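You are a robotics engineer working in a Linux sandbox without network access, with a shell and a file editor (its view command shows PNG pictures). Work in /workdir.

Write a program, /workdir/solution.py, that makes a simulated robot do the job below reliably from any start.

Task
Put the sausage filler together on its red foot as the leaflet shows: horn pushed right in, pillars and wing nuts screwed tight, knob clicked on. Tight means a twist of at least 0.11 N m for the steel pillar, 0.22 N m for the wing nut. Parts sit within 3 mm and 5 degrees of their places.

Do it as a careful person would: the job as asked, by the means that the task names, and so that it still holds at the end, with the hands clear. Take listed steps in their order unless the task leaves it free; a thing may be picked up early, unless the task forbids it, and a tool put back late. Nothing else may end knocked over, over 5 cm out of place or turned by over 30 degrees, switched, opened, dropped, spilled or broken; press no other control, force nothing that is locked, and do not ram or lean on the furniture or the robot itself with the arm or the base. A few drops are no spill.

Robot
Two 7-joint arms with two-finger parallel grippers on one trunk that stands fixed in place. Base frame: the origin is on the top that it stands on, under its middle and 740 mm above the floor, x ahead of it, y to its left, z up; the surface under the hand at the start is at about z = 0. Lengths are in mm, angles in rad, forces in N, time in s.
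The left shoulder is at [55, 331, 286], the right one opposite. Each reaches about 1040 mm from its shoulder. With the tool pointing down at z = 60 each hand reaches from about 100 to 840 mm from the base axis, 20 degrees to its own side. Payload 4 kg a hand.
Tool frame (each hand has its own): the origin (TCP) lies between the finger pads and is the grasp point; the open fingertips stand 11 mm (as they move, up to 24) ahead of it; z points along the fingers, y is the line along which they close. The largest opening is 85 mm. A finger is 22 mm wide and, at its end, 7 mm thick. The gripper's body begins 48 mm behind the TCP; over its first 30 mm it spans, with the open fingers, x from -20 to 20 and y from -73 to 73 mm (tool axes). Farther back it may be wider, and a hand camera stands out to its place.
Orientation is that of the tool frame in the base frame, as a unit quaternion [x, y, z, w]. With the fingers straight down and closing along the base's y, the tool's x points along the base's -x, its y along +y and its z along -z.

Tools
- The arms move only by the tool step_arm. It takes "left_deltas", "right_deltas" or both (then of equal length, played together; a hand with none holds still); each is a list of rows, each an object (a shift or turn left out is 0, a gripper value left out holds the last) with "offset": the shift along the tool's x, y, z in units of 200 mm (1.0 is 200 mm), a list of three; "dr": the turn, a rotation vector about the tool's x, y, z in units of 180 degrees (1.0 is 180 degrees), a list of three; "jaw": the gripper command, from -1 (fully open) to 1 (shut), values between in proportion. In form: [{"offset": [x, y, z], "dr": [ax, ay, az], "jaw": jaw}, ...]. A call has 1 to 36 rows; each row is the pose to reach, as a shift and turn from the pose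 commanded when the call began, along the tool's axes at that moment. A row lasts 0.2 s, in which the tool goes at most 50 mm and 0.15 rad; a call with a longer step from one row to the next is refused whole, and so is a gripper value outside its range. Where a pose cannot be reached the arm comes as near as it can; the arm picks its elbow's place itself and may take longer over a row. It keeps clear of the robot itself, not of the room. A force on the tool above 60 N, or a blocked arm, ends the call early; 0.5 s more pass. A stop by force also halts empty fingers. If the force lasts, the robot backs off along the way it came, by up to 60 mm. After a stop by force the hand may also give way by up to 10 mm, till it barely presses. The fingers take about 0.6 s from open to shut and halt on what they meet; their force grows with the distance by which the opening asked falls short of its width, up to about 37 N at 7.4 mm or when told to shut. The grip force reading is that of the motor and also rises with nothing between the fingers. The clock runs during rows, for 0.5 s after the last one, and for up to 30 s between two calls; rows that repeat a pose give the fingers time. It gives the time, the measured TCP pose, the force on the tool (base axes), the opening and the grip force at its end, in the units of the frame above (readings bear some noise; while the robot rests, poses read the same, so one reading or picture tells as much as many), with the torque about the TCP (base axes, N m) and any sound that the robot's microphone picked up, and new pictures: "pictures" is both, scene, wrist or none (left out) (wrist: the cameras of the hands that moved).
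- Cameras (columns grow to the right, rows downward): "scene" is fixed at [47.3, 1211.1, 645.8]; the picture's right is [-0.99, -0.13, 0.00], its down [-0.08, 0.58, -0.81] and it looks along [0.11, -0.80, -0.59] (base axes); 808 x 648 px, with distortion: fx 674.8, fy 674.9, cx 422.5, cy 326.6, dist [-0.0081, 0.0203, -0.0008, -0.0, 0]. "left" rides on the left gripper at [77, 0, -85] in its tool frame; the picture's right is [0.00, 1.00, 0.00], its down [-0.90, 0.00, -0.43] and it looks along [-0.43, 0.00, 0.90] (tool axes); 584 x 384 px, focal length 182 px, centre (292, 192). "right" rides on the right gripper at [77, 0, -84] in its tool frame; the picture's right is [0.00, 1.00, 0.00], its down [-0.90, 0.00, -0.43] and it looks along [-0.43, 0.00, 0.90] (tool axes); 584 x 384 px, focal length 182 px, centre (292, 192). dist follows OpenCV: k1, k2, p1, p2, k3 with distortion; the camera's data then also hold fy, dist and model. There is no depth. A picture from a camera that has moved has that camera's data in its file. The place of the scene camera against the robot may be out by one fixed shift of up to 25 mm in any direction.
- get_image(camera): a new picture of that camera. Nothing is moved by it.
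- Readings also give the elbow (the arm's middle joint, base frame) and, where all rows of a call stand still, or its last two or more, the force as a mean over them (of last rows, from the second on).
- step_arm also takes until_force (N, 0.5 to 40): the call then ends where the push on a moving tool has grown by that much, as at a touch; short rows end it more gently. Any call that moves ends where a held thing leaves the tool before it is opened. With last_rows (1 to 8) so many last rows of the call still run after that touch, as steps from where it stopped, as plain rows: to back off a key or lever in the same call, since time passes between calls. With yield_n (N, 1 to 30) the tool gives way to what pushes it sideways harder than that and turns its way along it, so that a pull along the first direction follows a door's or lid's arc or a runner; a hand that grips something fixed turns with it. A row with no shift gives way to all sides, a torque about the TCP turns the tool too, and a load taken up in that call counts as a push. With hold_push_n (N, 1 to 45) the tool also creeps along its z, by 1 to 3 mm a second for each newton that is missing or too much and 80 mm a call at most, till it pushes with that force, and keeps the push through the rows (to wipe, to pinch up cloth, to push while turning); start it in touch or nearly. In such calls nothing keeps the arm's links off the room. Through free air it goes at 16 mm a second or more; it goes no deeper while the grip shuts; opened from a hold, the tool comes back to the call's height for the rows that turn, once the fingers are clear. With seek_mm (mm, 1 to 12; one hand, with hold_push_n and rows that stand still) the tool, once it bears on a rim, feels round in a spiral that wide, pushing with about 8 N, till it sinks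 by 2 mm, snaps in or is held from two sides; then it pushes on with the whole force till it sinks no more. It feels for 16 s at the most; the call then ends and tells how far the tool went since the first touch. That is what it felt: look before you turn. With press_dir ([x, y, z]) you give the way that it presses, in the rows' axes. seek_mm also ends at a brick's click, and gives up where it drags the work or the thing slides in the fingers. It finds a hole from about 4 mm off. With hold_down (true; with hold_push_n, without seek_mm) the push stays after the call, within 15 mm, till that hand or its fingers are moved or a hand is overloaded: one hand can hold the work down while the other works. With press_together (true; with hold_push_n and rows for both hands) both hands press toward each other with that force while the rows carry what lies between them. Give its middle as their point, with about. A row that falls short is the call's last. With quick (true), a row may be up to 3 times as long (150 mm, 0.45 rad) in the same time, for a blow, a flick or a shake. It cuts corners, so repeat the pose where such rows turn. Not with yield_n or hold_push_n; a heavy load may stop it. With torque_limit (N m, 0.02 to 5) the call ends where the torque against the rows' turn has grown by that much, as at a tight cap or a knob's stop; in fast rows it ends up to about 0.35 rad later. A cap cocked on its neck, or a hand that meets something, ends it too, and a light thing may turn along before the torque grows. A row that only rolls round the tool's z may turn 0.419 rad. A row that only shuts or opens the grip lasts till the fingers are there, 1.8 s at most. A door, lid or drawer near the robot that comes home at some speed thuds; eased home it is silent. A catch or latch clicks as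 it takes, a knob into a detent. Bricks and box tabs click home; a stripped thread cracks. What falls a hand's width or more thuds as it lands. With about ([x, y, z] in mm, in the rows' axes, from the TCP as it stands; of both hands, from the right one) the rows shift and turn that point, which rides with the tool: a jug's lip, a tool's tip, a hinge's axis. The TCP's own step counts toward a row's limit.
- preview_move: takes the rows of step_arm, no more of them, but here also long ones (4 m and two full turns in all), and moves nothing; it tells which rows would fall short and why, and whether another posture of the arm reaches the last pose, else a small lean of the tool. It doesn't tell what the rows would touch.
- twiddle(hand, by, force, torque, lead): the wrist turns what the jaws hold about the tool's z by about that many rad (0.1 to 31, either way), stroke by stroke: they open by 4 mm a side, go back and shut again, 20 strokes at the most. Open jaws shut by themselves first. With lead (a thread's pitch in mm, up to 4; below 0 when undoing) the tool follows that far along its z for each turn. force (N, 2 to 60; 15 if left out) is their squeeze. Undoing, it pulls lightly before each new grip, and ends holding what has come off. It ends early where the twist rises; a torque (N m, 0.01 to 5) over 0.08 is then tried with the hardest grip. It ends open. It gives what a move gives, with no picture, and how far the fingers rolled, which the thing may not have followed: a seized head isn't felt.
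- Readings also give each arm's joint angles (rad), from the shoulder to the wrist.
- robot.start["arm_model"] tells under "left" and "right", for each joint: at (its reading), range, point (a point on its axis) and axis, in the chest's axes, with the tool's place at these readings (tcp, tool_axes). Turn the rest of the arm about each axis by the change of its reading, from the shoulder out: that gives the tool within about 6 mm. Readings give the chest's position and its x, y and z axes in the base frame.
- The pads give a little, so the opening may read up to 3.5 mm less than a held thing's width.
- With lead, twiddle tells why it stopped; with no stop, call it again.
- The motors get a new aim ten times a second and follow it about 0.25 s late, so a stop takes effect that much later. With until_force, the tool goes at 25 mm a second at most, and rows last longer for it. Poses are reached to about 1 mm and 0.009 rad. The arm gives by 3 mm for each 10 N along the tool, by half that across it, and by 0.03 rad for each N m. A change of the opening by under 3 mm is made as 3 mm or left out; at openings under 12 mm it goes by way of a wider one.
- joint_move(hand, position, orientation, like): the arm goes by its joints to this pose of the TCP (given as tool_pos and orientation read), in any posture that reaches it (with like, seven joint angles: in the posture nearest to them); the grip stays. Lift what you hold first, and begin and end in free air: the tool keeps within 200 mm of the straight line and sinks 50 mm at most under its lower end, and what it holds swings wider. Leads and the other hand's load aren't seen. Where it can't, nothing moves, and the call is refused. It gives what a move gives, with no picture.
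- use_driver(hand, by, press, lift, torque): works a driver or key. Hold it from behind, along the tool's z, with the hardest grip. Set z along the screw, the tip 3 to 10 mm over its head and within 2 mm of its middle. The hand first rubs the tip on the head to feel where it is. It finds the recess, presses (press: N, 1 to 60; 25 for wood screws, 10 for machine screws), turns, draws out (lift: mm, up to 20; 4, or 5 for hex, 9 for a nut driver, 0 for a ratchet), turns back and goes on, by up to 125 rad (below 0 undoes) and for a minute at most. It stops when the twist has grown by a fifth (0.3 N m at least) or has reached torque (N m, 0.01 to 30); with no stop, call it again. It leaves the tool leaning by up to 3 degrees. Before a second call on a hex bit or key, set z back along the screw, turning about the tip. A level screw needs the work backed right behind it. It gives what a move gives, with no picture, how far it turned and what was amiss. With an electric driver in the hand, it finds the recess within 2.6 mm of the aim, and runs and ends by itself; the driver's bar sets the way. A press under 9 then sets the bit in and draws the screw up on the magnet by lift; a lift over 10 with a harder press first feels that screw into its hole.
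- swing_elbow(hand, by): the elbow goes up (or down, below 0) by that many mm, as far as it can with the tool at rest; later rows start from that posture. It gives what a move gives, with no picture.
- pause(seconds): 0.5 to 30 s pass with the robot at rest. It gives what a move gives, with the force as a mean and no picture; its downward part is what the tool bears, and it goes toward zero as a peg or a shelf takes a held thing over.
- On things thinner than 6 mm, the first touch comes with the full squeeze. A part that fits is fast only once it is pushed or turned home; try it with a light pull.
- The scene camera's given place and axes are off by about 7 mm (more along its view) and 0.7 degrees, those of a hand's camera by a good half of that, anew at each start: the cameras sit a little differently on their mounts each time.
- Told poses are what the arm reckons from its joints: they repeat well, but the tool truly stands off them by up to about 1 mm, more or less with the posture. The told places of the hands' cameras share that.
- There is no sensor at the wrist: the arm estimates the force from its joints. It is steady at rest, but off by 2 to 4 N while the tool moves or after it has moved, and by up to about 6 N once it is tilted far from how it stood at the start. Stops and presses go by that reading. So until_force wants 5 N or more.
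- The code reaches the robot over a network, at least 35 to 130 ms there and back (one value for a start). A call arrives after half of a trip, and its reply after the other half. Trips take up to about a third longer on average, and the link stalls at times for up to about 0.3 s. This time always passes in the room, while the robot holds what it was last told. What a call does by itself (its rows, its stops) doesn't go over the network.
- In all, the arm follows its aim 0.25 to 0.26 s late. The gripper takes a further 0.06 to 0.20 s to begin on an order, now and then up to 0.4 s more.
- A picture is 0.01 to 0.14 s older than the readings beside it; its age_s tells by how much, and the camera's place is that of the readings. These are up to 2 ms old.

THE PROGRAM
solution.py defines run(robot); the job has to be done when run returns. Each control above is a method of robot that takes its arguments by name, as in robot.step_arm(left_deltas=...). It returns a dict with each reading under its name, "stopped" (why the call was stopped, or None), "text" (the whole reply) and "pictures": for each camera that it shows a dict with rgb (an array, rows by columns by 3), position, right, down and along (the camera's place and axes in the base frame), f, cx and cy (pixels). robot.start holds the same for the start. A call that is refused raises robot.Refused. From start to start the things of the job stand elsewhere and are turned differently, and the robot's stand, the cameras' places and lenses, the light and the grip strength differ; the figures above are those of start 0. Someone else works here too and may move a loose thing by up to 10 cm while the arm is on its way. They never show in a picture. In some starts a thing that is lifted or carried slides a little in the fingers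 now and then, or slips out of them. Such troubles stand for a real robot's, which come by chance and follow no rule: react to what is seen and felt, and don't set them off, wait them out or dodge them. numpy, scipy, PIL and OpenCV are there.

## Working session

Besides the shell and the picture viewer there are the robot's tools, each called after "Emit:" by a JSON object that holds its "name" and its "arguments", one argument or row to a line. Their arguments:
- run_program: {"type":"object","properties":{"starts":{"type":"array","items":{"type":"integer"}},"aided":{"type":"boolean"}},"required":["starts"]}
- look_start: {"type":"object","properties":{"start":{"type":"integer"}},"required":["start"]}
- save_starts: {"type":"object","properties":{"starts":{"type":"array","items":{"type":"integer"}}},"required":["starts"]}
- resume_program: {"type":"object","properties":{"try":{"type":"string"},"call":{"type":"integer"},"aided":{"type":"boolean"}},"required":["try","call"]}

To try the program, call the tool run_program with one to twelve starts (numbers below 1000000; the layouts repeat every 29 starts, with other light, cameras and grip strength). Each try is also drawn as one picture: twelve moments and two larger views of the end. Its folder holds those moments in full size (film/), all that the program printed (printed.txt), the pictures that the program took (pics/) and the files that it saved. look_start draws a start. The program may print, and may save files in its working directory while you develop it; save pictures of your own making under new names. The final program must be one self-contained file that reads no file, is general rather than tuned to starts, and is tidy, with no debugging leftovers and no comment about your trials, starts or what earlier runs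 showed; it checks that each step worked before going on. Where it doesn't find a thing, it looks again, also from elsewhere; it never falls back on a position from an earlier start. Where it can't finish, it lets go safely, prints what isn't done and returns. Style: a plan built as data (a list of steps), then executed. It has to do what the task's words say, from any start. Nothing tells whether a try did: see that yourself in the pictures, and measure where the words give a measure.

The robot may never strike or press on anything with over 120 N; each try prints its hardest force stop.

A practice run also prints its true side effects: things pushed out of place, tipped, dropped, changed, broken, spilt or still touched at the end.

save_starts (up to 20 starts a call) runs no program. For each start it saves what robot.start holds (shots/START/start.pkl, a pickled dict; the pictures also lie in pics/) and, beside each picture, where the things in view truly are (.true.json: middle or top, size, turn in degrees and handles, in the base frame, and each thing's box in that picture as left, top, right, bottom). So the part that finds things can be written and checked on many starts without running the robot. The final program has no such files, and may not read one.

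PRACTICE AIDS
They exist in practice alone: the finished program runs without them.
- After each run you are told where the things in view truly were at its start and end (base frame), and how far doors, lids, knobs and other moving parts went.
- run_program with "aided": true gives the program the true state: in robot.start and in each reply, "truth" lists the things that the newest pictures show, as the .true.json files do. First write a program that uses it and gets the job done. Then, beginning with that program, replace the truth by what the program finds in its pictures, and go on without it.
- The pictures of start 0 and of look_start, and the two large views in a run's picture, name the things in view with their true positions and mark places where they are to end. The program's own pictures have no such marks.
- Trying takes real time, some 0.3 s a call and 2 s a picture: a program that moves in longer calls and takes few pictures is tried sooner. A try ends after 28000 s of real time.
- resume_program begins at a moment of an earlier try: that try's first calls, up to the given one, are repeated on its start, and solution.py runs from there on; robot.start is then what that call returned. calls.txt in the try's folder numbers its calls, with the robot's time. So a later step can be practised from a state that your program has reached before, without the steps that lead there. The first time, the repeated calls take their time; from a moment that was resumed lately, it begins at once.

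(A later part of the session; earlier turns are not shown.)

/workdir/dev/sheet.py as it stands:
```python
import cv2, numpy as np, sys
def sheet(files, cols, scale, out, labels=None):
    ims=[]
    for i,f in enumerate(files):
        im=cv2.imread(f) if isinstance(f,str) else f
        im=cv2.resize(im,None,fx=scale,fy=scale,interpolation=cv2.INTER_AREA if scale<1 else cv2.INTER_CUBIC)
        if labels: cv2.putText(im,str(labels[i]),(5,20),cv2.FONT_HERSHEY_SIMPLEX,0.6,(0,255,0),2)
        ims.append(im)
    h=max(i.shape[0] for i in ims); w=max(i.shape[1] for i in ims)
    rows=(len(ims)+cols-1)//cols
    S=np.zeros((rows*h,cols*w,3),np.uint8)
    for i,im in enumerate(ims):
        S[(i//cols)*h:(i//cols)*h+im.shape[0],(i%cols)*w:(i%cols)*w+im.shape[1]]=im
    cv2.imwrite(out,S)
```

View /workdir/dev/out/s0.png

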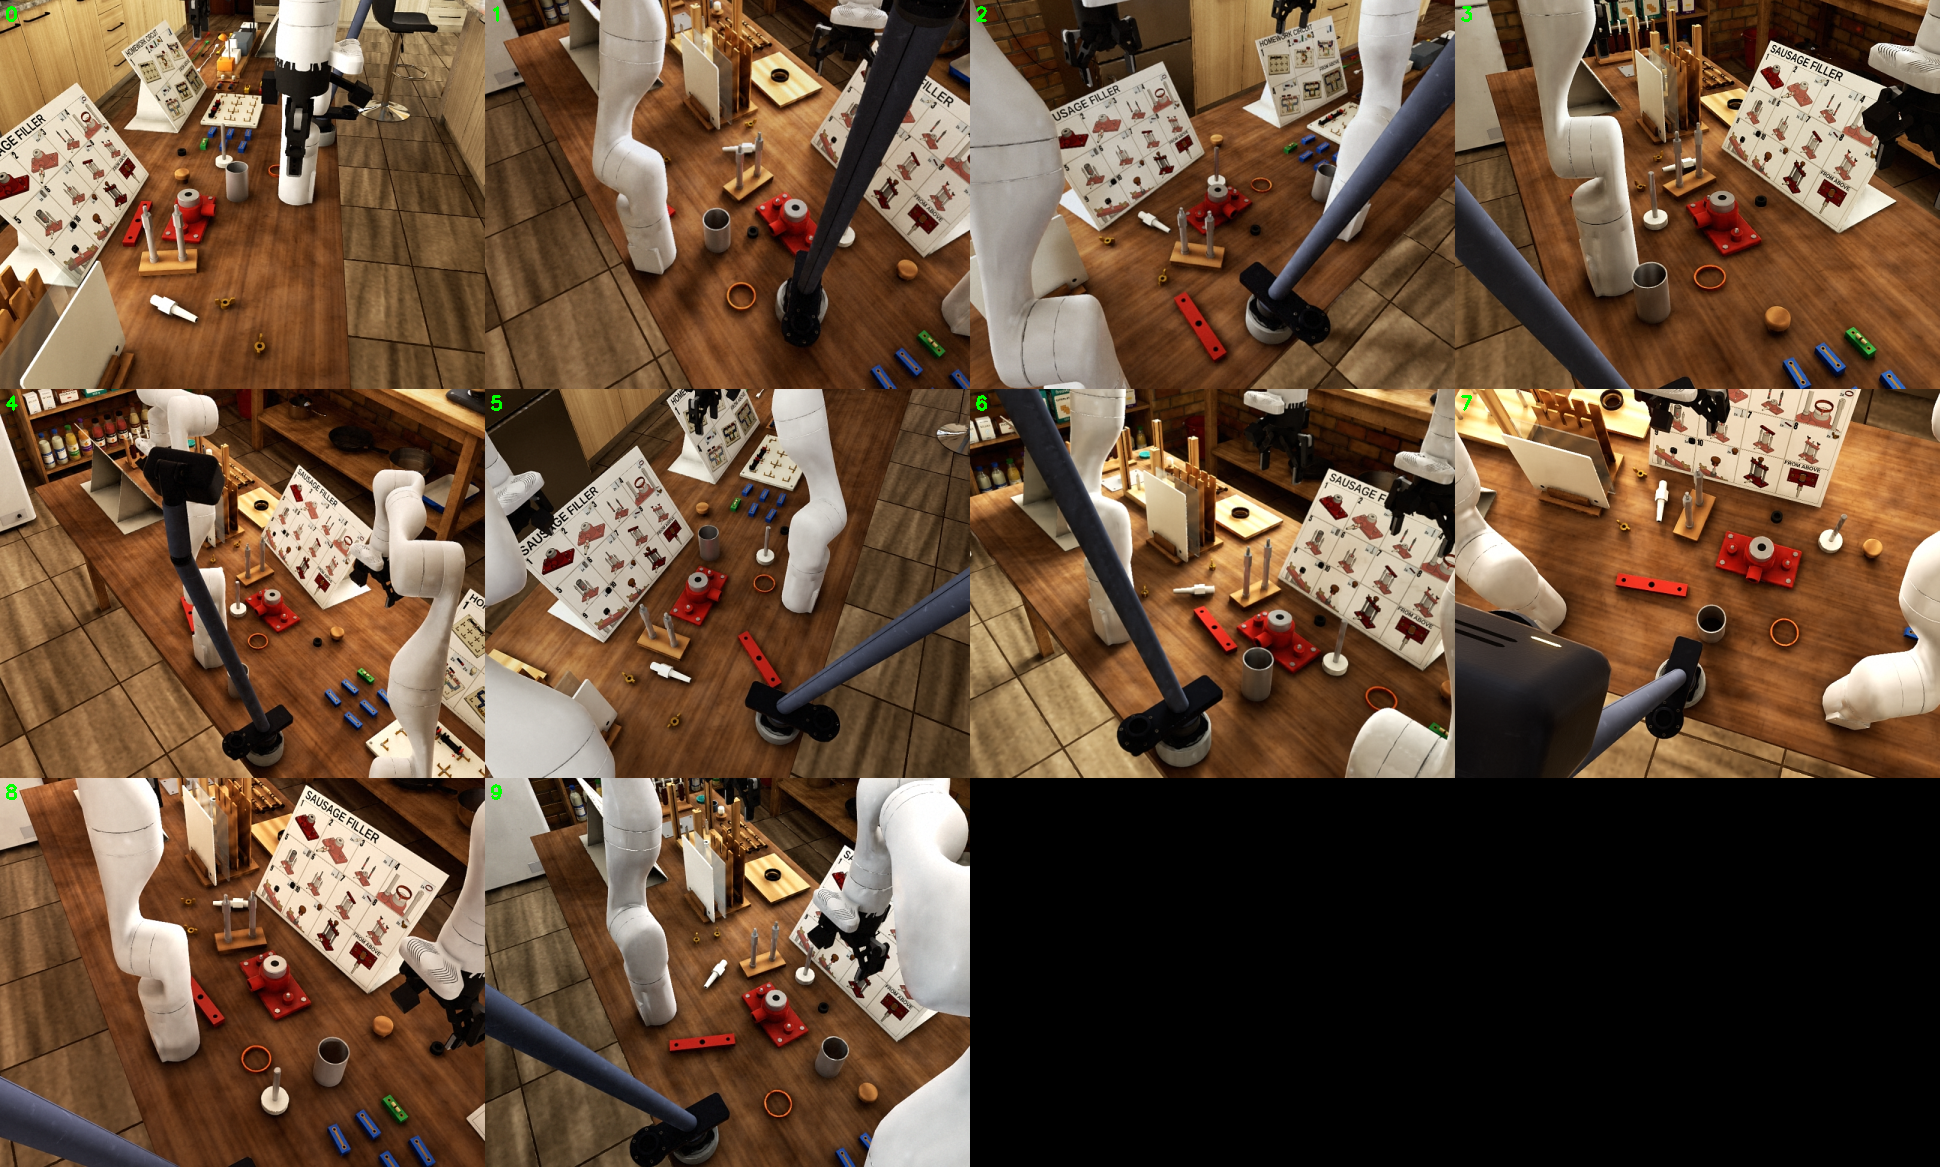

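View /workdir/dev/out/s1.png

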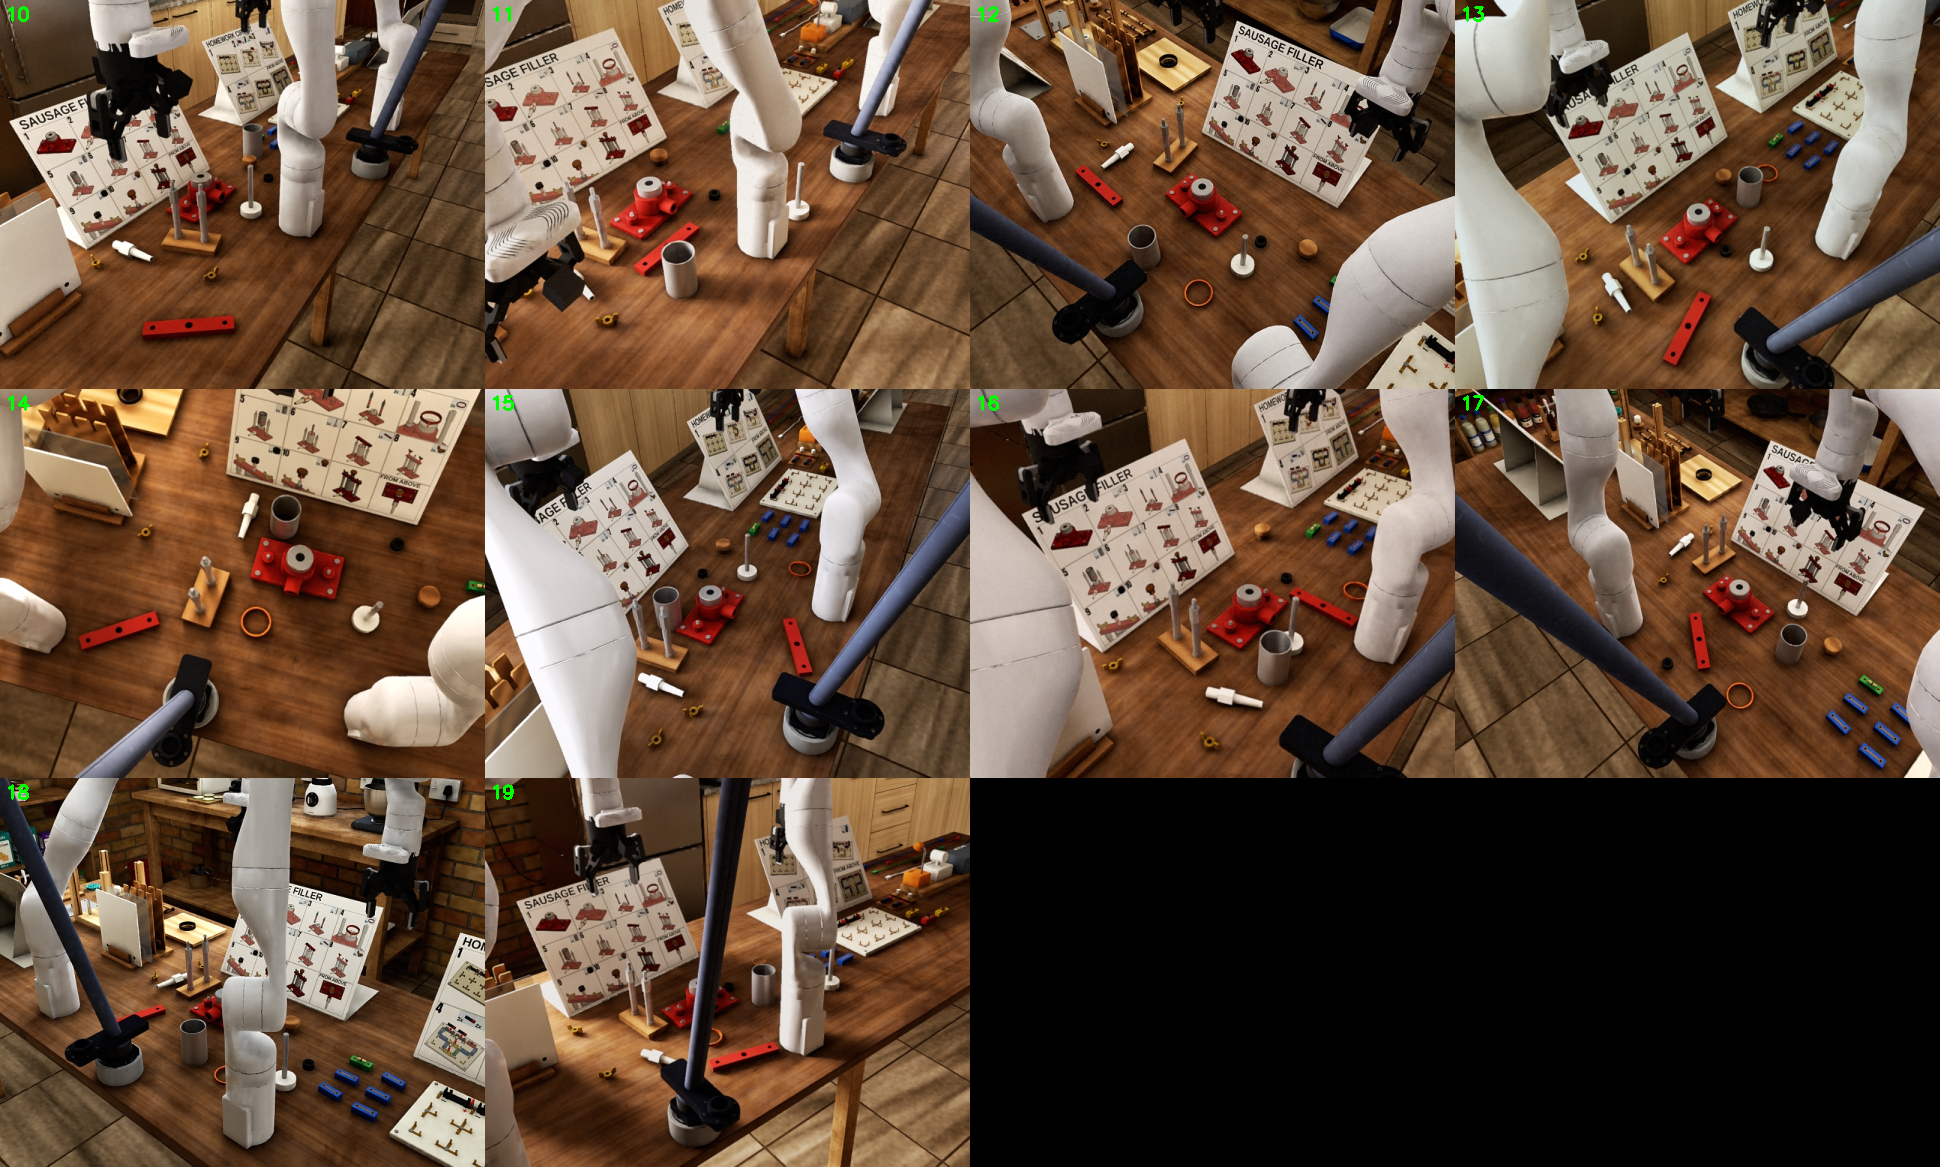

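View /workdir/dev/out/s2.png

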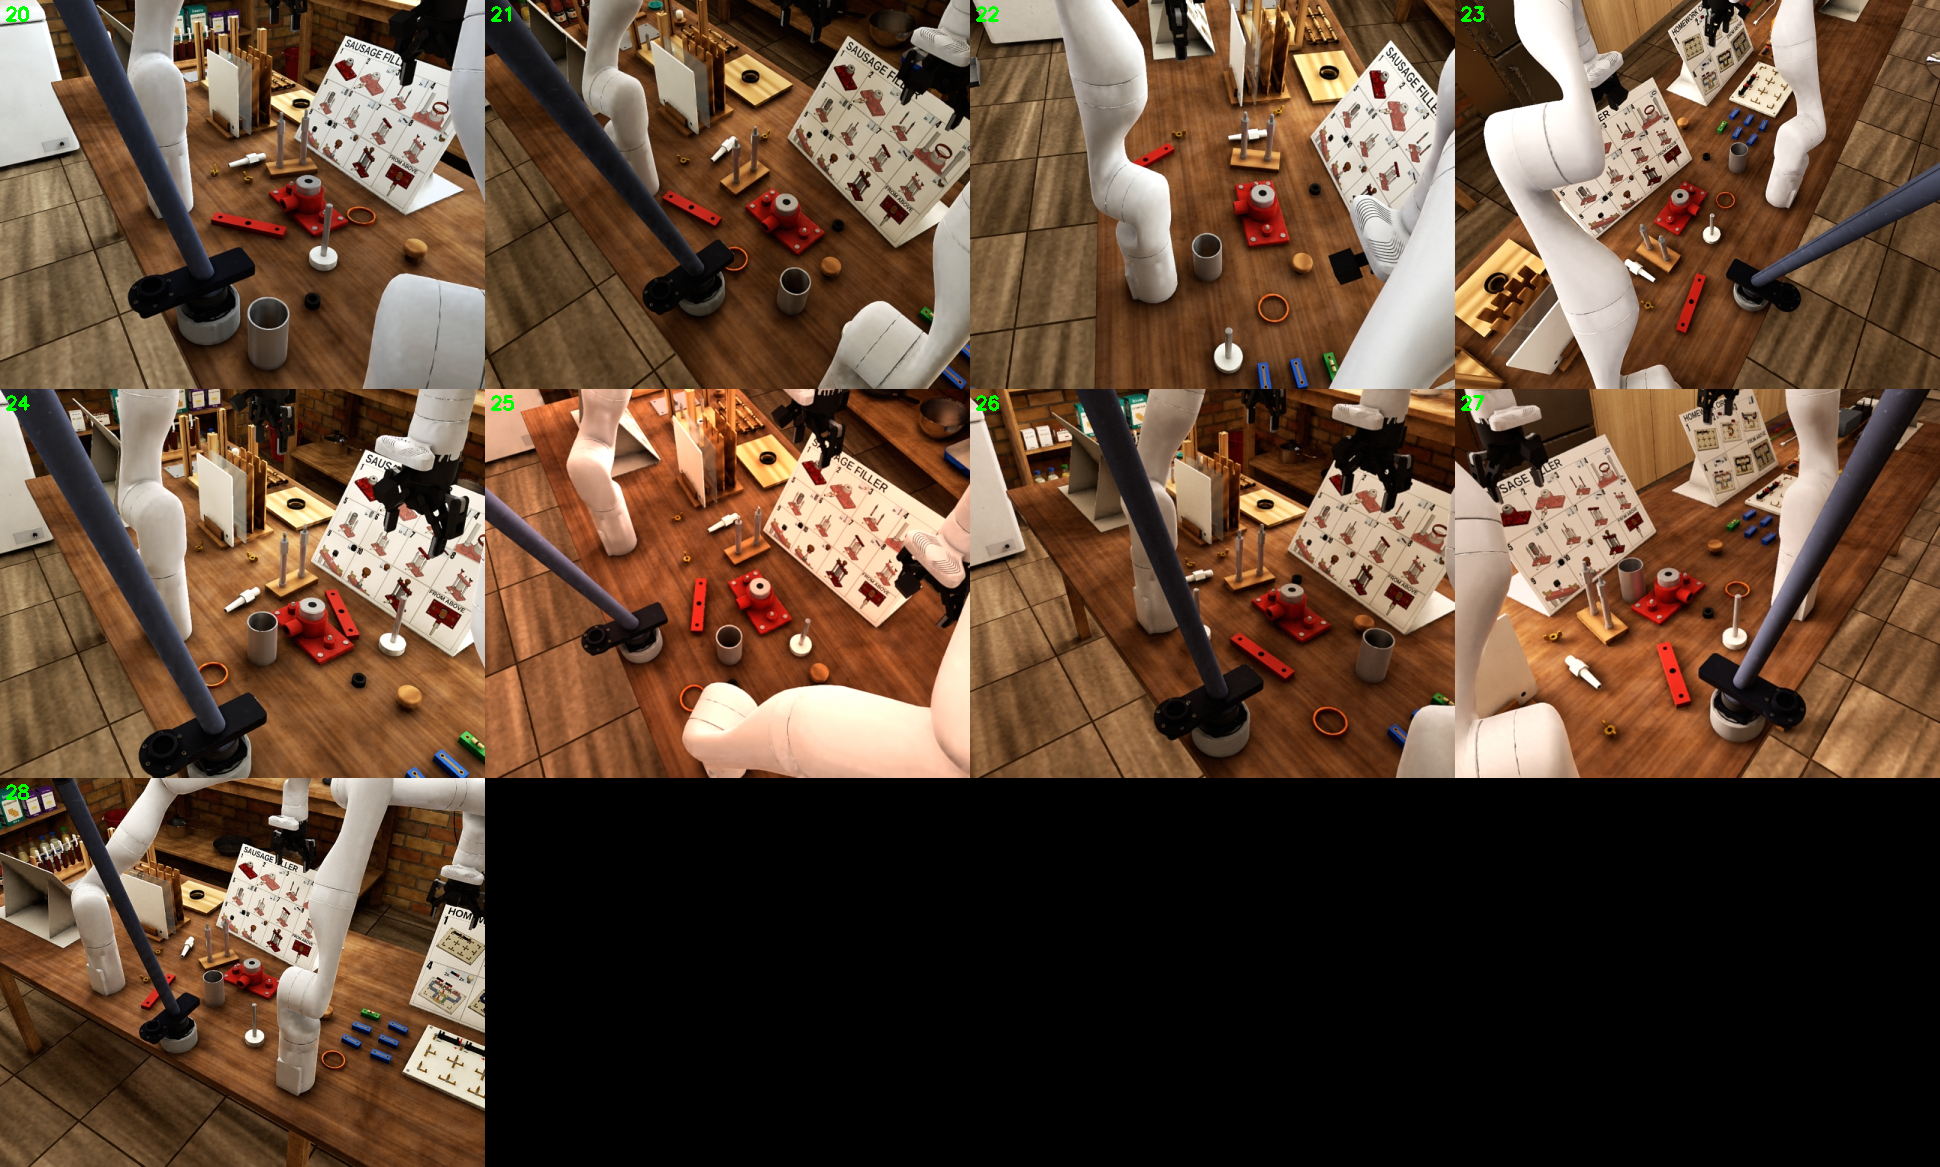

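```bash
cd /workdir; python3 - <<'E'
import json
seen=set()
for i in range(29):
    for c in ['scene','left','right']:
        for t in json.load(open(f'/workdir/shots/{i}/pics/000_{c}.true.json'))['things']:
            if t['name'] not in seen or (i==7 and 'leaflet' in t['name']):
                seen.add(t['name']); print(i,t)
E
cat > dev/explore_lib.py <<'E'
import numpy as np, json, pickle, time
from scipy.spatial.transform import Rotation as Rot
from PIL import Image
def down(yaw):
    c,s=np.cos(yaw),np.sin(yaw)
    return np.array([[c,-s,0],[s,c,0],[0,0,1]])@np.diag([-1.,1,-1])
class Rig:
    def __init__(s,robot):
        s.r=robot; s.last=robot.start; s.n=0
        s.cmd={h:(np.array(robot.start[h+'_tool_pos'],float),Rot.from_quat(robot.start[h+'_orientation']).as_matrix()) for h in('left','right')}
    def pose(s,h):
        return np.array(s.last[h+'_tool_pos'],float),Rot.from_quat(s.last[h+'_orientation']).as_matrix()
    def rows(s,h,p,R,step=45,rstep=0.14,jaw=None):
        p0,R0=s.cmd[h]
        d=R0.T@(np.array(p,float)-p0); rv=Rot.from_matrix(R0.T@R).as_rotvec()
        n=int(max(1,np.ceil(np.linalg.norm(d)/step),np.ceil(np.linalg.norm(rv)/rstep)))
        rows=[dict(offset=list(d*k/n/200),dr=list(rv*k/n/np.pi)) for k in range(1,n+1)]
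        if jaw is not None:
            for r in rows: r['jaw']=jaw
        return rows
    def go(s,h,p,R=None,step=45,rstep=0.14,jaw=None,hold=0,**kw):
        if R is None: R=s.cmd[h][1]
        rows=s.rows(h,p,R,step,rstep,jaw)
        rows+= [rows[-1]]*hold
        s.last=s.r.step_arm(**{h+'_deltas':rows},**kw)
        if s.last['stopped'] or kw.get('hold_push_n'): s.cmd[h]=s.pose(h)
        else: s.cmd[h]=(np.array(p,float),R)
        e=s.pose(h)[0]-p
        print(f"go {h} {np.round(p,1)} err {np.round(e,1)} F {s.last[h+'_ft_force']} w {s.last[h+'_width']} stop {s.last['stopped']}")
        return s.last
    def shot(s,cam,name):
        r=s.r.get_image(camera=cam); pic=r['pictures'][cam]
        Image.fromarray(pic['rgb']).save(f'{name}.png')
        pickle.dump(dict(pic=pic,truth=r.get('truth'),pose={h:s.pose(h) for h in('left','right')}),open(f'{name}.pkl','wb'))
        return pic
E
cat > dev/e1.py <<'E'
def run(robot):
    g=Rig(robot)
    print(robot.start.keys()); print(robot.start.get('truth'))
    L=[t for t in robot.start['truth'] if t['name']=='sausage filler leaflet'][0]
    print(L)
    h='left'
    g.go(h,[330,30,330],down(0))
    r=g.shot(h,'a0'); 
    print(g.last['text'])
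    # pitch the tool forward
    Rp=Rot.from_euler('y',-0.5).as_matrix()@down(0)
    g.go(h,[400,30,260],Rp); g.shot(h,'a1')
    g.shot('scene','s1')
E
cat dev/explore_lib.py dev/e1.py > solution.py
```

```text
0 {'name': 'orange seal ring', 'centre': [115.0, 222.0, 4.0], 'size': [60.0, 60.0, 8.0], 'yaw': 111.0, 'tilt': 0, 'foot_top_z': [0.0, 8.0], 'box': [448, 274, 466, 296]}
0 {'name': 'steel barrel', 'centre': [213.0, 356.0, 45.0], 'size': [58.0, 58.0, 90.0], 'yaw': -95.0, 'tilt': 0, 'foot_top_z': [0.0, 90.0], 'box': [376, 268, 414, 337]}
0 {'name': 'white piston', 'centre': [280.0, 203.0, 66.0], 'size': [51.0, 51.0, 132.0], 'yaw': 38.0, 'tilt': 0, 'foot_top_z': [0.0, 132.0], 'box': [359, 205, 388, 281]}
0 {'name': 'red crossbar', 'centre': [429.0, 511.0, 7.0], 'size': [156.0, 28.0, 14.0], 'yaw': 95.0, 'tilt': 0, 'foot_top_z': [0.0, 14.0], 'box': [203, 335, 255, 412]}
0 {'name': 'rubber buffer', 'centre': [421.0, 165.0, 7.0], 'size': [26.0, 26.0, 14.0], 'yaw': 131.0, 'tilt': 0, 'foot_top_z': [0.0, 14.0], 'box': [296, 247, 310, 261]}
0 {'name': 'white filling horn', 'centre': [266.0, 751.0, 13.0], 'size': [29.0, 25.0, 102.0], 'yaw': -110.0, 'tilt': 90, 'foot_top_z': [0.0, 25.0], 'box': [251, 491, 331, 538]}
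0 {'name': 'steel pillar', 'centre': [285.0, 622.0, 88.0], 'size': [19.0, 20.0, 144.0], 'yaw': -77.0, 'tilt': 0, 'foot_top_z': [16.0, 161.0], 'box': [287, 340, 313, 436]}
0 {'name': 'wing nut', 'centre': [96.0, 805.0, 11.0], 'size': [38.0, 18.0, 21.0], 'yaw': 90.0, 'tilt': 0, 'foot_top_z': [0.0, 21.0], 'box': [424, 556, 441, 594]}
0 {'name': 'wooden push knob', 'centre': [375.0, 313.0, 17.0], 'size': [42.0, 42.0, 33.0], 'yaw': 147.0, 'tilt': 0, 'foot_top_z': [0.0, 33.0], 'box': [291, 280, 317, 307]}
0 {'name': 'blue link', 'centre': [357.0, 20.0, 8.0], 'size': [50.0, 18.0, 16.0], 'yaw': -94.0, 'tilt': 0, 'foot_top_z': [0.0, 16.0], 'box': [346, 211, 362, 230]}
0 {'name': 'green resistor block', 'centre': [364.0, 104.0, 11.0], 'size': [50.0, 18.0, 23.0], 'yaw': -87.0, 'tilt': 0, 'foot_top_z': [0.0, 23.0], 'box': [333, 230, 347, 250]}
1 {'name': 'white back panel', 'centre': [535.0, 349.0, 112.0], 'size': [189.0, 4.0, 200.0], 'yaw': 45.0, 'tilt': 1, 'foot_top_z': [12.0, 212.0], 'box': [325, 54, 391, 216]}
1 {'name': 'sausage filler leaflet', 'centre': [395.0, -181.0, 133.0], 'size': [420.0, 193.0, 265.0], 'yaw': -137.0, 'tilt': 0, 'foot_top_z': [0.0, 265.0], 'box': [542, 67, 848, 430]}
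1 {'name': 'clear front panel', 'centre': [563.0, 321.0, 112.0], 'size': [189.0, 4.0, 200.0], 'yaw': 45.0, 'tilt': 1, 'foot_top_z': [12.0, 212.0], 'box': [347, 47, 412, 208]}
1 {'name': 'notched end panel', 'centre': [592.0, 292.0, 112.0], 'size': [129.0, 4.0, 200.0], 'yaw': 45.0, 'tilt': 1, 'foot_top_z': [12.0, 212.0], 'box': [379, 47, 424, 189]}
6 {'name': 'pillar block', 'centre': [381.0, 217.0, 13.0], 'size': [120.0, 60.0, 25.0], 'yaw': -4.0, 'tilt': 0, 'foot_top_z': [0.0, 25.0], 'box': [432, 317, 519, 371]}
7 {'name': 'sausage filler leaflet', 'centre': [571.0, 28.0, 133.0], 'size': [420.0, 193.0, 265.0], 'yaw': -89.0, 'tilt': 0, 'foot_top_z': [0.0, 265.0], 'box': [323, -14, 682, 197]}
7 {'name': 'sausage filler leaflet', 'centre': [571.0, 28.0, 133.0], 'size': [420.0, 193.0, 265.0], 'yaw': -89.0, 'tilt': 0, 'foot_top_z': [0.0, 265.0], 'box': [145, 185, 374, 331]}
7 {'name': 'sausage filler leaflet', 'centre': [571.0, 28.0, 133.0], 'size': [420.0, 193.0, 265.0], 'yaw': -89.0, 'tilt': 0, 'foot_top_z': [0.0, 265.0], 'box': [386, 135, 584, 289]}
15 {'name': 'circuit leaflet', 'centre': [568.0, -830.0, 133.0], 'size': [420.0, 193.0, 265.0], 'yaw': -90.0, 'tilt': 0, 'foot_top_z': [0.0, 265.0], 'box': [330, -9, 495, 203]}
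20 {'name': 'panel rack', 'centre': [390.0, 625.0, 21.0], 'size': [150.0, 170.0, 42.0], 'yaw': 90.0, 'tilt': 0, 'foot_top_z': [0.0, 42.0], 'box': [343, 176, 462, 235]}
```

Emit:
{"name": "run_program", "arguments": {
  "starts": [7],
  "aided": true
}}

```text
start 7: the program ran to its end; ended at 4 s after 5 calls; force stops 0; side effects: none; picture: runs/004_start7/film.png
truly, at the start (base frame, mm): orange seal ring middle [166.0, -176.0, 4.0], turned -114.0 degrees; steel barrel middle [127.0, -25.0, 45.0], turned 123.0 degrees; white piston middle [398.0, -223.0, 66.0], turned -36.0 degrees; red crossbar middle [182.0, 127.0, 7.0], turned 97.0 degrees; rubber buffer middle [424.0, -92.0, 7.0], turned 13.0 degrees; white filling horn middle [382.0, 173.0, 13.0], turned -77.0 degrees; steel pillar middle [341.0, 91.0, 88.0], turned -94.0 degrees; steel pillar middle [401.0, 86.0, 88.0], turned -94.0 degrees; wing nut middle [297.0, 234.0, 11.0], turned 70.0 degrees; wing nut middle [439.0, 245.0, 11.0], turned 77.0 degrees; wooden push knob middle [401.0, -314.0, 17.0], turned 4.0 degrees; sausage filler leaflet middle [571.0, 28.0, 133.0], turned -89.0 degrees; pillar block middle [371.0, 88.0, 13.0], turned -4.0 degrees; green resistor block middle [364.0, -446.0, 11.0], turned -87.0 degrees; clear front panel middle [372.0, 375.0, 112.0], turned 90.0 degrees; blue link middle [357.0, -530.0, 8.0], turned -94.0 degrees
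truly, at the end (base frame, mm): orange seal ring middle [166.0, -176.0, 4.0], turned -114.0 degrees; steel barrel middle [127.0, -25.0, 45.0], turned 123.0 degrees; white piston middle [398.0, -223.0, 66.0], turned -36.0 degrees; red crossbar middle [182.0, 127.0, 7.0], turned 97.0 degrees; rubber buffer middle [424.0, -92.0, 7.0], turned 13.0 degrees; white filling horn middle [382.0, 173.0, 13.0], turned -77.0 degrees; steel pillar middle [341.0, 91.0, 88.0], turned -94.0 degrees; steel pillar middle [401.0, 86.0, 88.0], turned -94.0 degrees; wing nut middle [297.0, 234.0, 11.0], turned 70.0 degrees; wing nut middle [439.0, 245.0, 11.0], turned 77.0 degrees; wooden push knob middle [401.0, -314.0, 17.0], turned 4.0 degrees; sausage filler leaflet middle [571.0, 28.0, 133.0], turned -89.0 degrees; pillar block middle [371.0, 88.0, 13.0], turned -4.0 degrees; green resistor block middle [364.0, -446.0, 11.0], turned -87.0 degrees; blue link middle [357.0, -530.0, 8.0], turned -94.0 degrees; clear front panel middle [372.0, 375.0, 112.0], turned 90.0 degrees
foot_top_z': [0.0, 25.0]}, {'name': 'steel pillar', 'centre': [341.0, 91.0, 88.0], 'size': [19.0, 20.0, 144.0], 'yaw': -94.0, 'tilt': 0, 'foot_top_z': [16.0, 161.0]}, {'name': 'steel pillar', 'centre': [401.0, 86.0, 88.0], 'size': [19.0, 20.0, 144.0], 'yaw': -94.0, 'tilt': 0, 'foot_top_z': [16.0, 161.0]}, {'name': 'wing nut', 'centre': [297.0, 234.0, 11.0], 'size': [38.0, 18.0, 21.0], 'yaw': 70.0, 'tilt': 0, 'foot_top_z': [0.0, 21.0]}, {'name': 'wing nut', 'centre': [439.0, 245.0, 11.0], 'size': [38.0, 18.0, 21.0], 'yaw': 77.0, 'tilt': 0, 'foot_top_z': [0.0, 21.0]}, {'name': 'wooden push knob', 'centre': [401.0, -314.0, 17.0], 'size': [42.0, 42.0, 33.0], 'yaw': 4.0, 'tilt': 0, 'foot_top_z': [0.0, 33.0]}, {'name':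 'sausage filler leaflet', 'centre': [571.0, 28.0, 133.0], 'size': [420.0, 193.0, 265.0], 'yaw': -89.0, 'tilt': 0, 'foot_top_z': [0.0, 265.0]}, {'name': 'pillar block', 'centre': [371.0, 88.0, 13.0], 'size': [120.0, 60.0, 25.0], 'yaw': -4.0, 'tilt': 0, 'foot_top_z': [0.0, 25.0]}, {'name': 'green resistor block', 'centre': [364.0, -446.0, 11.0], 'size': [50.0, 18.0, 23.0], 'yaw': -87.0, 'tilt': 0, 'foot_top_z': [0.0, 23.0]}, {'name': 'clear front panel', 'centre': [372.0, 375.0, 112.0], 'size': [189.0, 4.0, 200.0], 'yaw': 90.0, 'tilt': 1, 'foot_top_z': [12.0, 212.0]}, {'name': 'blue link', 'centre': [357.0, -530.0, 8.0], 'size': [50.0, 18.0, 16.0], 'yaw': -94.0, 'tilt': 0, 'foot_top_z': [0.0, 16.0]}]
{'name': 'sausage filler leaflet', 'centre': [571.0, 28.0, 133.0], 'size': [420.0, 193.0, 265.0], 'yaw': -89.0, 'tilt': 0, 'foot_top_z': [0.0, 265.0]}
go left [330  30 330] err [0.9 0.1 0.5] F [0.1, -0.2, 0.8] w 85.1 stop None
t: 1.7
left_tool_pos: [330.9, 30.1, 330.5]
left_orientation: [0.0, 1.0, 0.0, 0.0]
left_ft_force: [0.1, -0.2, 0.8]
left_wrist_torque: [0.02, 0.1, -0.03]
left_width: 85.1
left_gripper_force: 0.1
left_joint angles: [0.529, 0.253, -0.398, 1.511, 0.098, 1.398, 2.21]
left_elbow: [151.9, 283.0, 694.1]
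right_tool_pos: [494.9, -431.9, 338.0]
right_orientation: [0.0, 1.0, 0.0, 0.001]
right_ft_force: [0.1, 0.0, 0.0]
right_wrist_torque: [0.01, 0.01, -0.02]
right_width: 85.1
right_gripper_force: 0.0
right_joint angles: [0.421, 0.435, 1.033, 1.389, -0.37, 1.522, -2.555]
right_elbow: [230.0, -262.9, 665.1]
left joints allow a turn about the tool's z of: [0.873, -5.411]
chest position: [-0.1, 0.0, 285.9]
chest axes: [[1.0, 0.0, 0.0], [0.0, 1.0, 0.0], [0.0, 0.0, 1.0]]
go left [400  30 260] err [ 0.7  0.5 -0.1] F [-1.0, -1.5, 0.8] w 85.1 stop None
```

```bash
cd /workdir; ls -R runs/004_start7; cat runs/004_start7/calls.txt
```

```text
runs/004_start7:
a0.pkl
a0.png
a1.pkl
a1.png
calls.txt
film
film.png
pics
printed.txt
s1.pkl
s1.png
solution.py

runs/004_start7/film:
00_0s.png
01_0s.png
02_0s.png
03_4s.png
04_4s.png
05_4s.png
06_4s.png
07_4s.png
08_4s.png
09_4s.png
10_4s.png
11_4s.png

runs/004_start7/pics:
000_left.json
000_left.png
000_right.json
000_right.png
000_scene.json
000_scene.png
002_left.json
002_left.png
004_left.json
004_left.png
005_scene.json
005_scene.png
1 1.7 s step_arm
2 1.8 s get_image
3 3.4 s step_arm
4 3.5 s get_image
5 3.7 s get_image
```

View /workdir/runs/004_start7/a1.png

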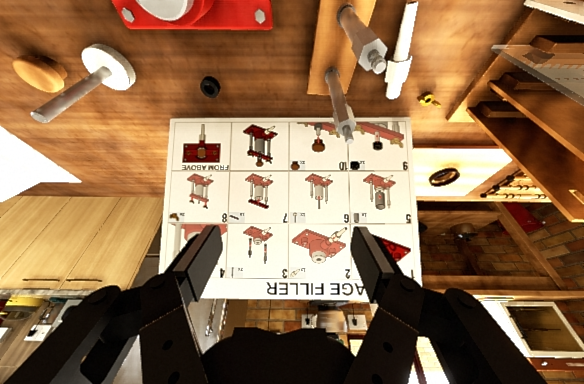

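View /workdir/runs/004_start7/film.png

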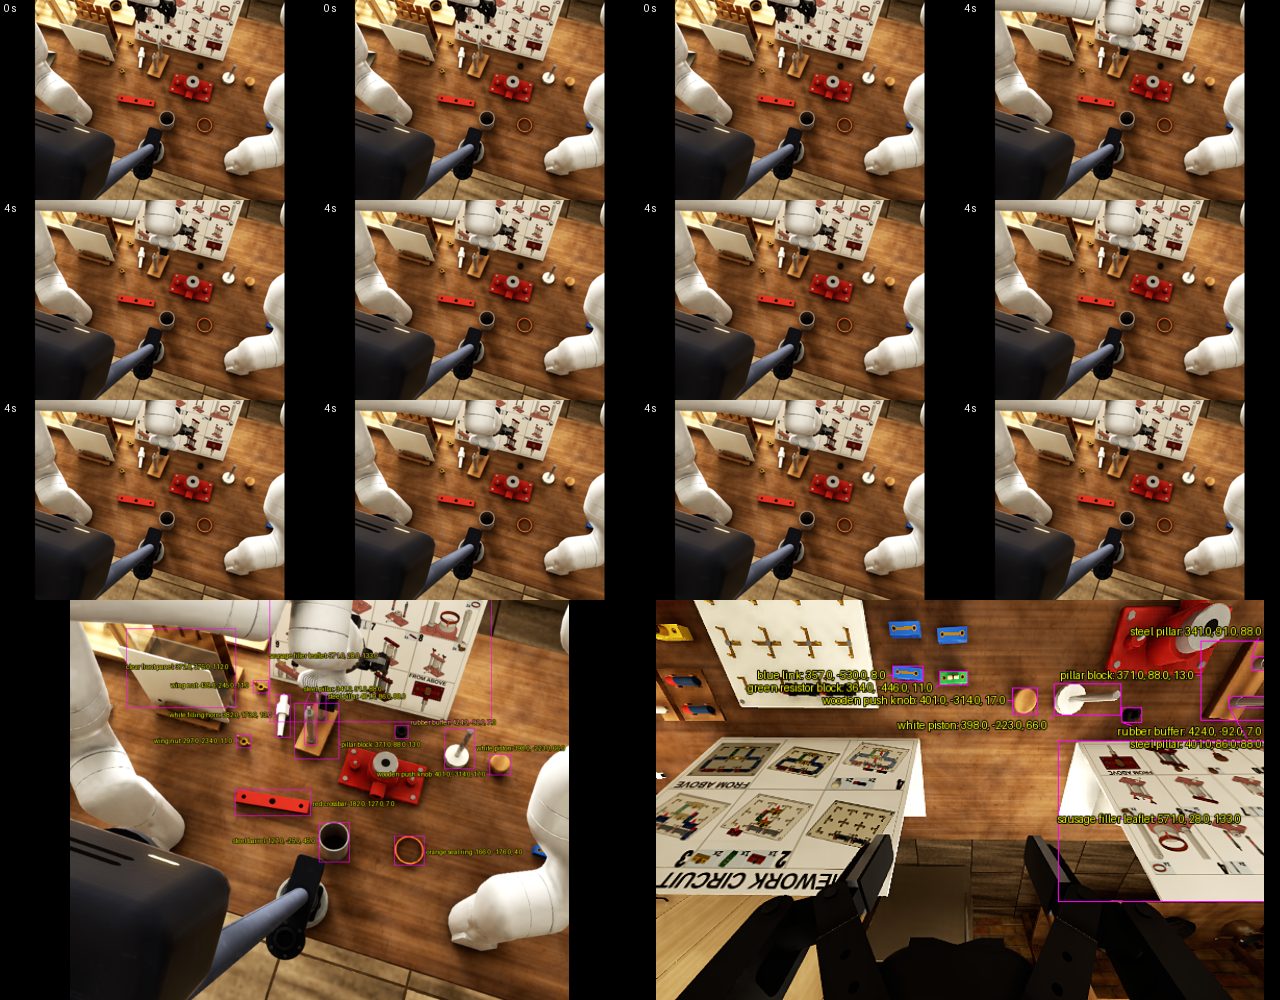

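```bash
cd /workdir; cat > dev/geo.py <<'E'
import numpy as np, pickle, cv2
def load(f): return pickle.load(open(f,'rb'))
def axes(p): return np.array([p['right'],p['down'],p['along']],float)
def proj(p,X):
    q=(np.asarray(X,float)-p['position'])@axes(p).T
    x=q[...,0]/q[...,2]; y=q[...,1]/q[...,2]
    if 'dist' in p:
        k1,k2,p1,p2,k3=p['dist']; r2=x*x+y*y; g=1+k1*r2+k2*r2*r2+k3*r2**3
        x,y=x*g+2*p1*x*y+p2*(r2+2*x*x), y*g+p1*(r2+2*y*y)+2*p2*x*y
    return np.stack([p['cx']+p['f']*x,p['cy']+p.get('fy',p['f'])*y],-1)
def ray(p,u,v):
    d=np.array([(u-p['cx'])/p['f'],(v-p['cy'])/p['f'],1])@axes(p); return d/np.linalg.norm(d)
def onz(p,u,v,z=0):
    d=ray(p,u,v); return p['position']+d*(z-p['position'][2])/d[2]
def rect(p,o,ex,ey,w,h,s):
    a,b=np.meshgrid(np.arange(int(w*s))/s,np.arange(int(h*s))/s)
    X=np.asarray(o)+a[...,None]*np.asarray(ex)+b[...,None]*np.asarray(ey)
    uv=proj(p,X).astype(np.float32)-0.5
    return cv2.remap(p['rgb'][...,::-1].copy(),uv[...,0],uv[...,1],cv2.INTER_CUBIC)
E
python3 - <<'E'
import sys; sys.path.insert(0,'/workdir/dev')
from geo import *
p=load('/workdir/runs/004_start7/a1.pkl')['pic']
print(onz(p,170,118),onz(p,411,122))
d=ray(p,422,302); print(p['position']+d*(265-p['position'][2])/d[2], d, p['position'])
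t=(238-p['position'][1])/d[1]; print(p['position']+t*d)
E
```

```text
[ 479.57144012 -187.83088338    0.        ] [485.64996599 246.60461972   0.        ]
[678.00429208 268.37044827 265.        ] [ 0.84900906  0.52356543 -0.07115383] [292.6  30.7 297.3]
[628.75584239 238.         269.12741881]
```

```bash
cd /workdir; cat > dev/e1.py <<'E'
def run(robot):
    g=Rig(robot)
    c=np.array([527,-5,0.]); yaw=np.radians(-99+90)
    ex=np.array([np.cos(yaw),np.sin(yaw),0]); ey=np.array([-np.sin(yaw),np.cos(yaw),0]); ez=np.array([0,0,1.])
    o=c-ex*94
    up=ex*0.5+ez*0.866; n=-ex*0.866+ez*0.5
    h='left'
    z=-n; x=-up; R=np.c_[x,np.cross(z,x),z]
    R2=Rot.from_rotvec(ey*np.radians(18)).as_matrix()@R
    g.go('right',[400,-400,350],down(0))
    g.go(h,[330,130,330],down(0))
    k=0
    for v in (215,130,50):
        for u in ((140,50,-50,-140) if v!=130 else (-140,-50,50,140)):
            Rr=R if v>100 else R2
            tcp=o+up*(v+(70 if v>100 else 45))+ey*u+n*(24 if v>100 else 26)
            if k==0: g.go(h,tcp+n*60,Rr)
            if k==8: g.go(h,g.cmd[h][0]+n*20,Rr)
            g.go(h,tcp,Rr,until_force=12) if False else g.go(h,tcp,Rr)
            g.shot(h,f'l{k}'); k+=1
    g.go(h,g.cmd[h][0]+n*60+ez*100)
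E
cat dev/explore_lib.py dev/e1.py > solution.py
```

```text
(no output)
```

Emit:
{"name": "run_program", "arguments": {
  "starts": [21],
  "aided": true
}}

```text
start 21: the program ran to its end; ended at 29 s after 29 calls; force stops 0; side effects: none; picture: runs/005_start21/film.png
truly, at the start (base frame, mm): orange seal ring middle [104.0, 16.0, 4.0], turned 2.0 degrees; steel barrel middle [130.0, -135.0, 45.0], turned -175.0 degrees; white piston middle [173.0, -268.0, 66.0], turned 106.0 degrees; red crossbar middle [114.0, 187.0, 7.0], turned 107.0 degrees; rubber buffer middle [345.0, -73.0, 7.0], turned 86.0 degrees; white filling horn middle [297.0, 290.0, 13.0], turned -75.0 degrees; steel pillar middle [247.0, 178.0, 88.0], turned -88.0 degrees; steel pillar middle [307.0, 180.0, 88.0], turned -88.0 degrees; wing nut middle [192.0, 329.0, 11.0], turned 112.0 degrees; wing nut middle [419.0, 258.0, 11.0], turned 5.0 degrees; wooden push knob middle [240.0, -140.0, 17.0], turned 114.0 degrees; sausage filler leaflet middle [527.0, -5.0, 133.0], turned -99.0 degrees; notched end panel middle [402.0, 475.0, 112.0], turned 90.0 degrees; notched end panel middle [362.0, 475.0, 112.0], turned 90.0 degrees; clear front panel middle [322.0, 475.0, 112.0], turned 90.0 degrees; white back panel middle [282.0, 475.0, 112.0], turned 90.0 degrees
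truly, at the end (base frame, mm): orange seal ring middle [104.0, 16.0, 4.0], turned 2.0 degrees; steel barrel middle [130.0, -135.0, 45.0], turned -175.0 degrees; white piston middle [173.0, -268.0, 66.0], turned 106.0 degrees; red crossbar middle [114.0, 187.0, 7.0], turned 107.0 degrees; rubber buffer middle [345.0, -73.0, 7.0], turned 86.0 degrees; white filling horn middle [297.0, 290.0, 13.0], turned -75.0 degrees; steel pillar middle [247.0, 178.0, 88.0], turned -88.0 degrees; steel pillar middle [307.0, 180.0, 88.0], turned -88.0 degrees; wing nut middle [192.0, 329.0, 11.0], turned 112.0 degrees; wing nut middle [419.0, 258.0, 11.0], turned 5.0 degrees; wooden push knob middle [240.0, -140.0, 17.0], turned 114.0 degrees; sausage filler leaflet middle [527.0, -5.0, 133.0], turned -99.0 degrees; green resistor block middle [314.0, -346.0, 11.0], turned -87.0 degrees; blue link middle [252.0, -347.0, 8.0], turned -87.0 degrees; blue link middle [307.0, -430.0, 8.0], turned -94.0 degrees; blue link middle [190.0, -345.0, 8.0], turned -94.0 degrees
go right [ 400 -400  350] err [0.  0.1 0.8] F [0.0, -1.0, -0.2] w 85.3 stop None
go left [330 130 330] err [-0.9 -0.2  0. ] F [-1.1, 0.9, 0.6] w 85.3 stop None
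go left [525.  137.1 288.8] err [-0.6 -0.5 -0.7] F [-1.7, -0.8, 2.5] w 85.3 stop None
go left [576.3 128.9 258.8] err [ 0.  -0.  -0.4] F [-2.5, -1.1, 1.7] w 85.3 stop None
go left [562.2  40.  258.8] err [0.5 0.8 0.6] F [-3.1, -0.9, 1.8] w 85.3 stop None
go left [546.6 -58.7 258.8] err [0.  0.2 0.3] F [-1.3, -1.4, 0.6] w 85.3 stop None
go left [ 532.5 -147.6  258.8] err [ 0.   1.1 -0.6] F [-0.5, -1.5, 1.5] w 85.3 stop None
go left [ 490.5 -141.   185.2] err [-0.3  0.4  0. ] F [-1.2, -0.1, 3.1] w 85.3 stop None
go left [504.6 -52.1 185.2] err [-0.4  0.1 -0.2] F [-0.9, -2.3, 1.3] w 85.3 stop None
go left [520.2  46.7 185.2] err [-0.5  0.4 -0.1] F [-2.1, -3.4, 0.6] w 85.3 stop None
go left [534.3 135.6 185.2] err [-1.   0.   0.1] F [-2.0, -2.8, 2.2] w 85.3 stop None
go left [517.2 138.3 195.2] err [-0.3  0.7 -0.6] F [-1.8, -0.9, 1.2] w 85.3 stop None
go left [480.7 144.1  95.3] err [0.4 0.  1. ] F [-1.6, -0.7, 0.8] w 85.3 stop None
go left [466.7  55.2  95.3] err [0.2 0.  0.1] F [-3.2, -0.1, 1.0] w 85.3 stop None
go left [451.  -43.6  95.3] err [-0.2  0.2  0.3] F [-3.5, -0.9, 0.4] w 85.3 stop None
go left [ 436.9 -132.5   95.3] err [ 0.3  0.8 -0.3] F [-2.7, 1.0, 0.4] w 85.3 stop None
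go left [ 385.6 -124.4  225.3] err [0.5 0.6 0.5] F [-2.2, -1.8, 1.2] w 85.3 stop None
```

```bash
cd /workdir; python3 - <<'E'
import sys; sys.path.insert(0,'/workdir/dev')
from geo import *
from sheet import sheet
c=np.array([527,-5,0.]); yaw=np.radians(-99+90)
ex=np.array([np.cos(yaw),np.sin(yaw),0]); ey=np.array([-np.sin(yaw),np.cos(yaw),0]); ez=np.array([0,0,1.])
o=c-ex*94
up=ex*0.5+ez*0.866
ims={};k=0
for j,v in enumerate((215,130,50)):
    for u in ((140,50,-50,-140) if v!=130 else (-140,-50,50,140)):
        p=load(f'runs/005_start21/l{k}.pkl')['pic']; k+=1
        uu={140:150,50:50,-50:-50,-140:-150}[u]
        ims[(j,-u)]=rect(p,o+up*(v+58)+ey*(uu+58),-ey,-up,116,110,4.2)
sheet([ims[k] for k in sorted(ims)],4,1,'dev/out/leaf.png')
E
```

```text
(no output)
```

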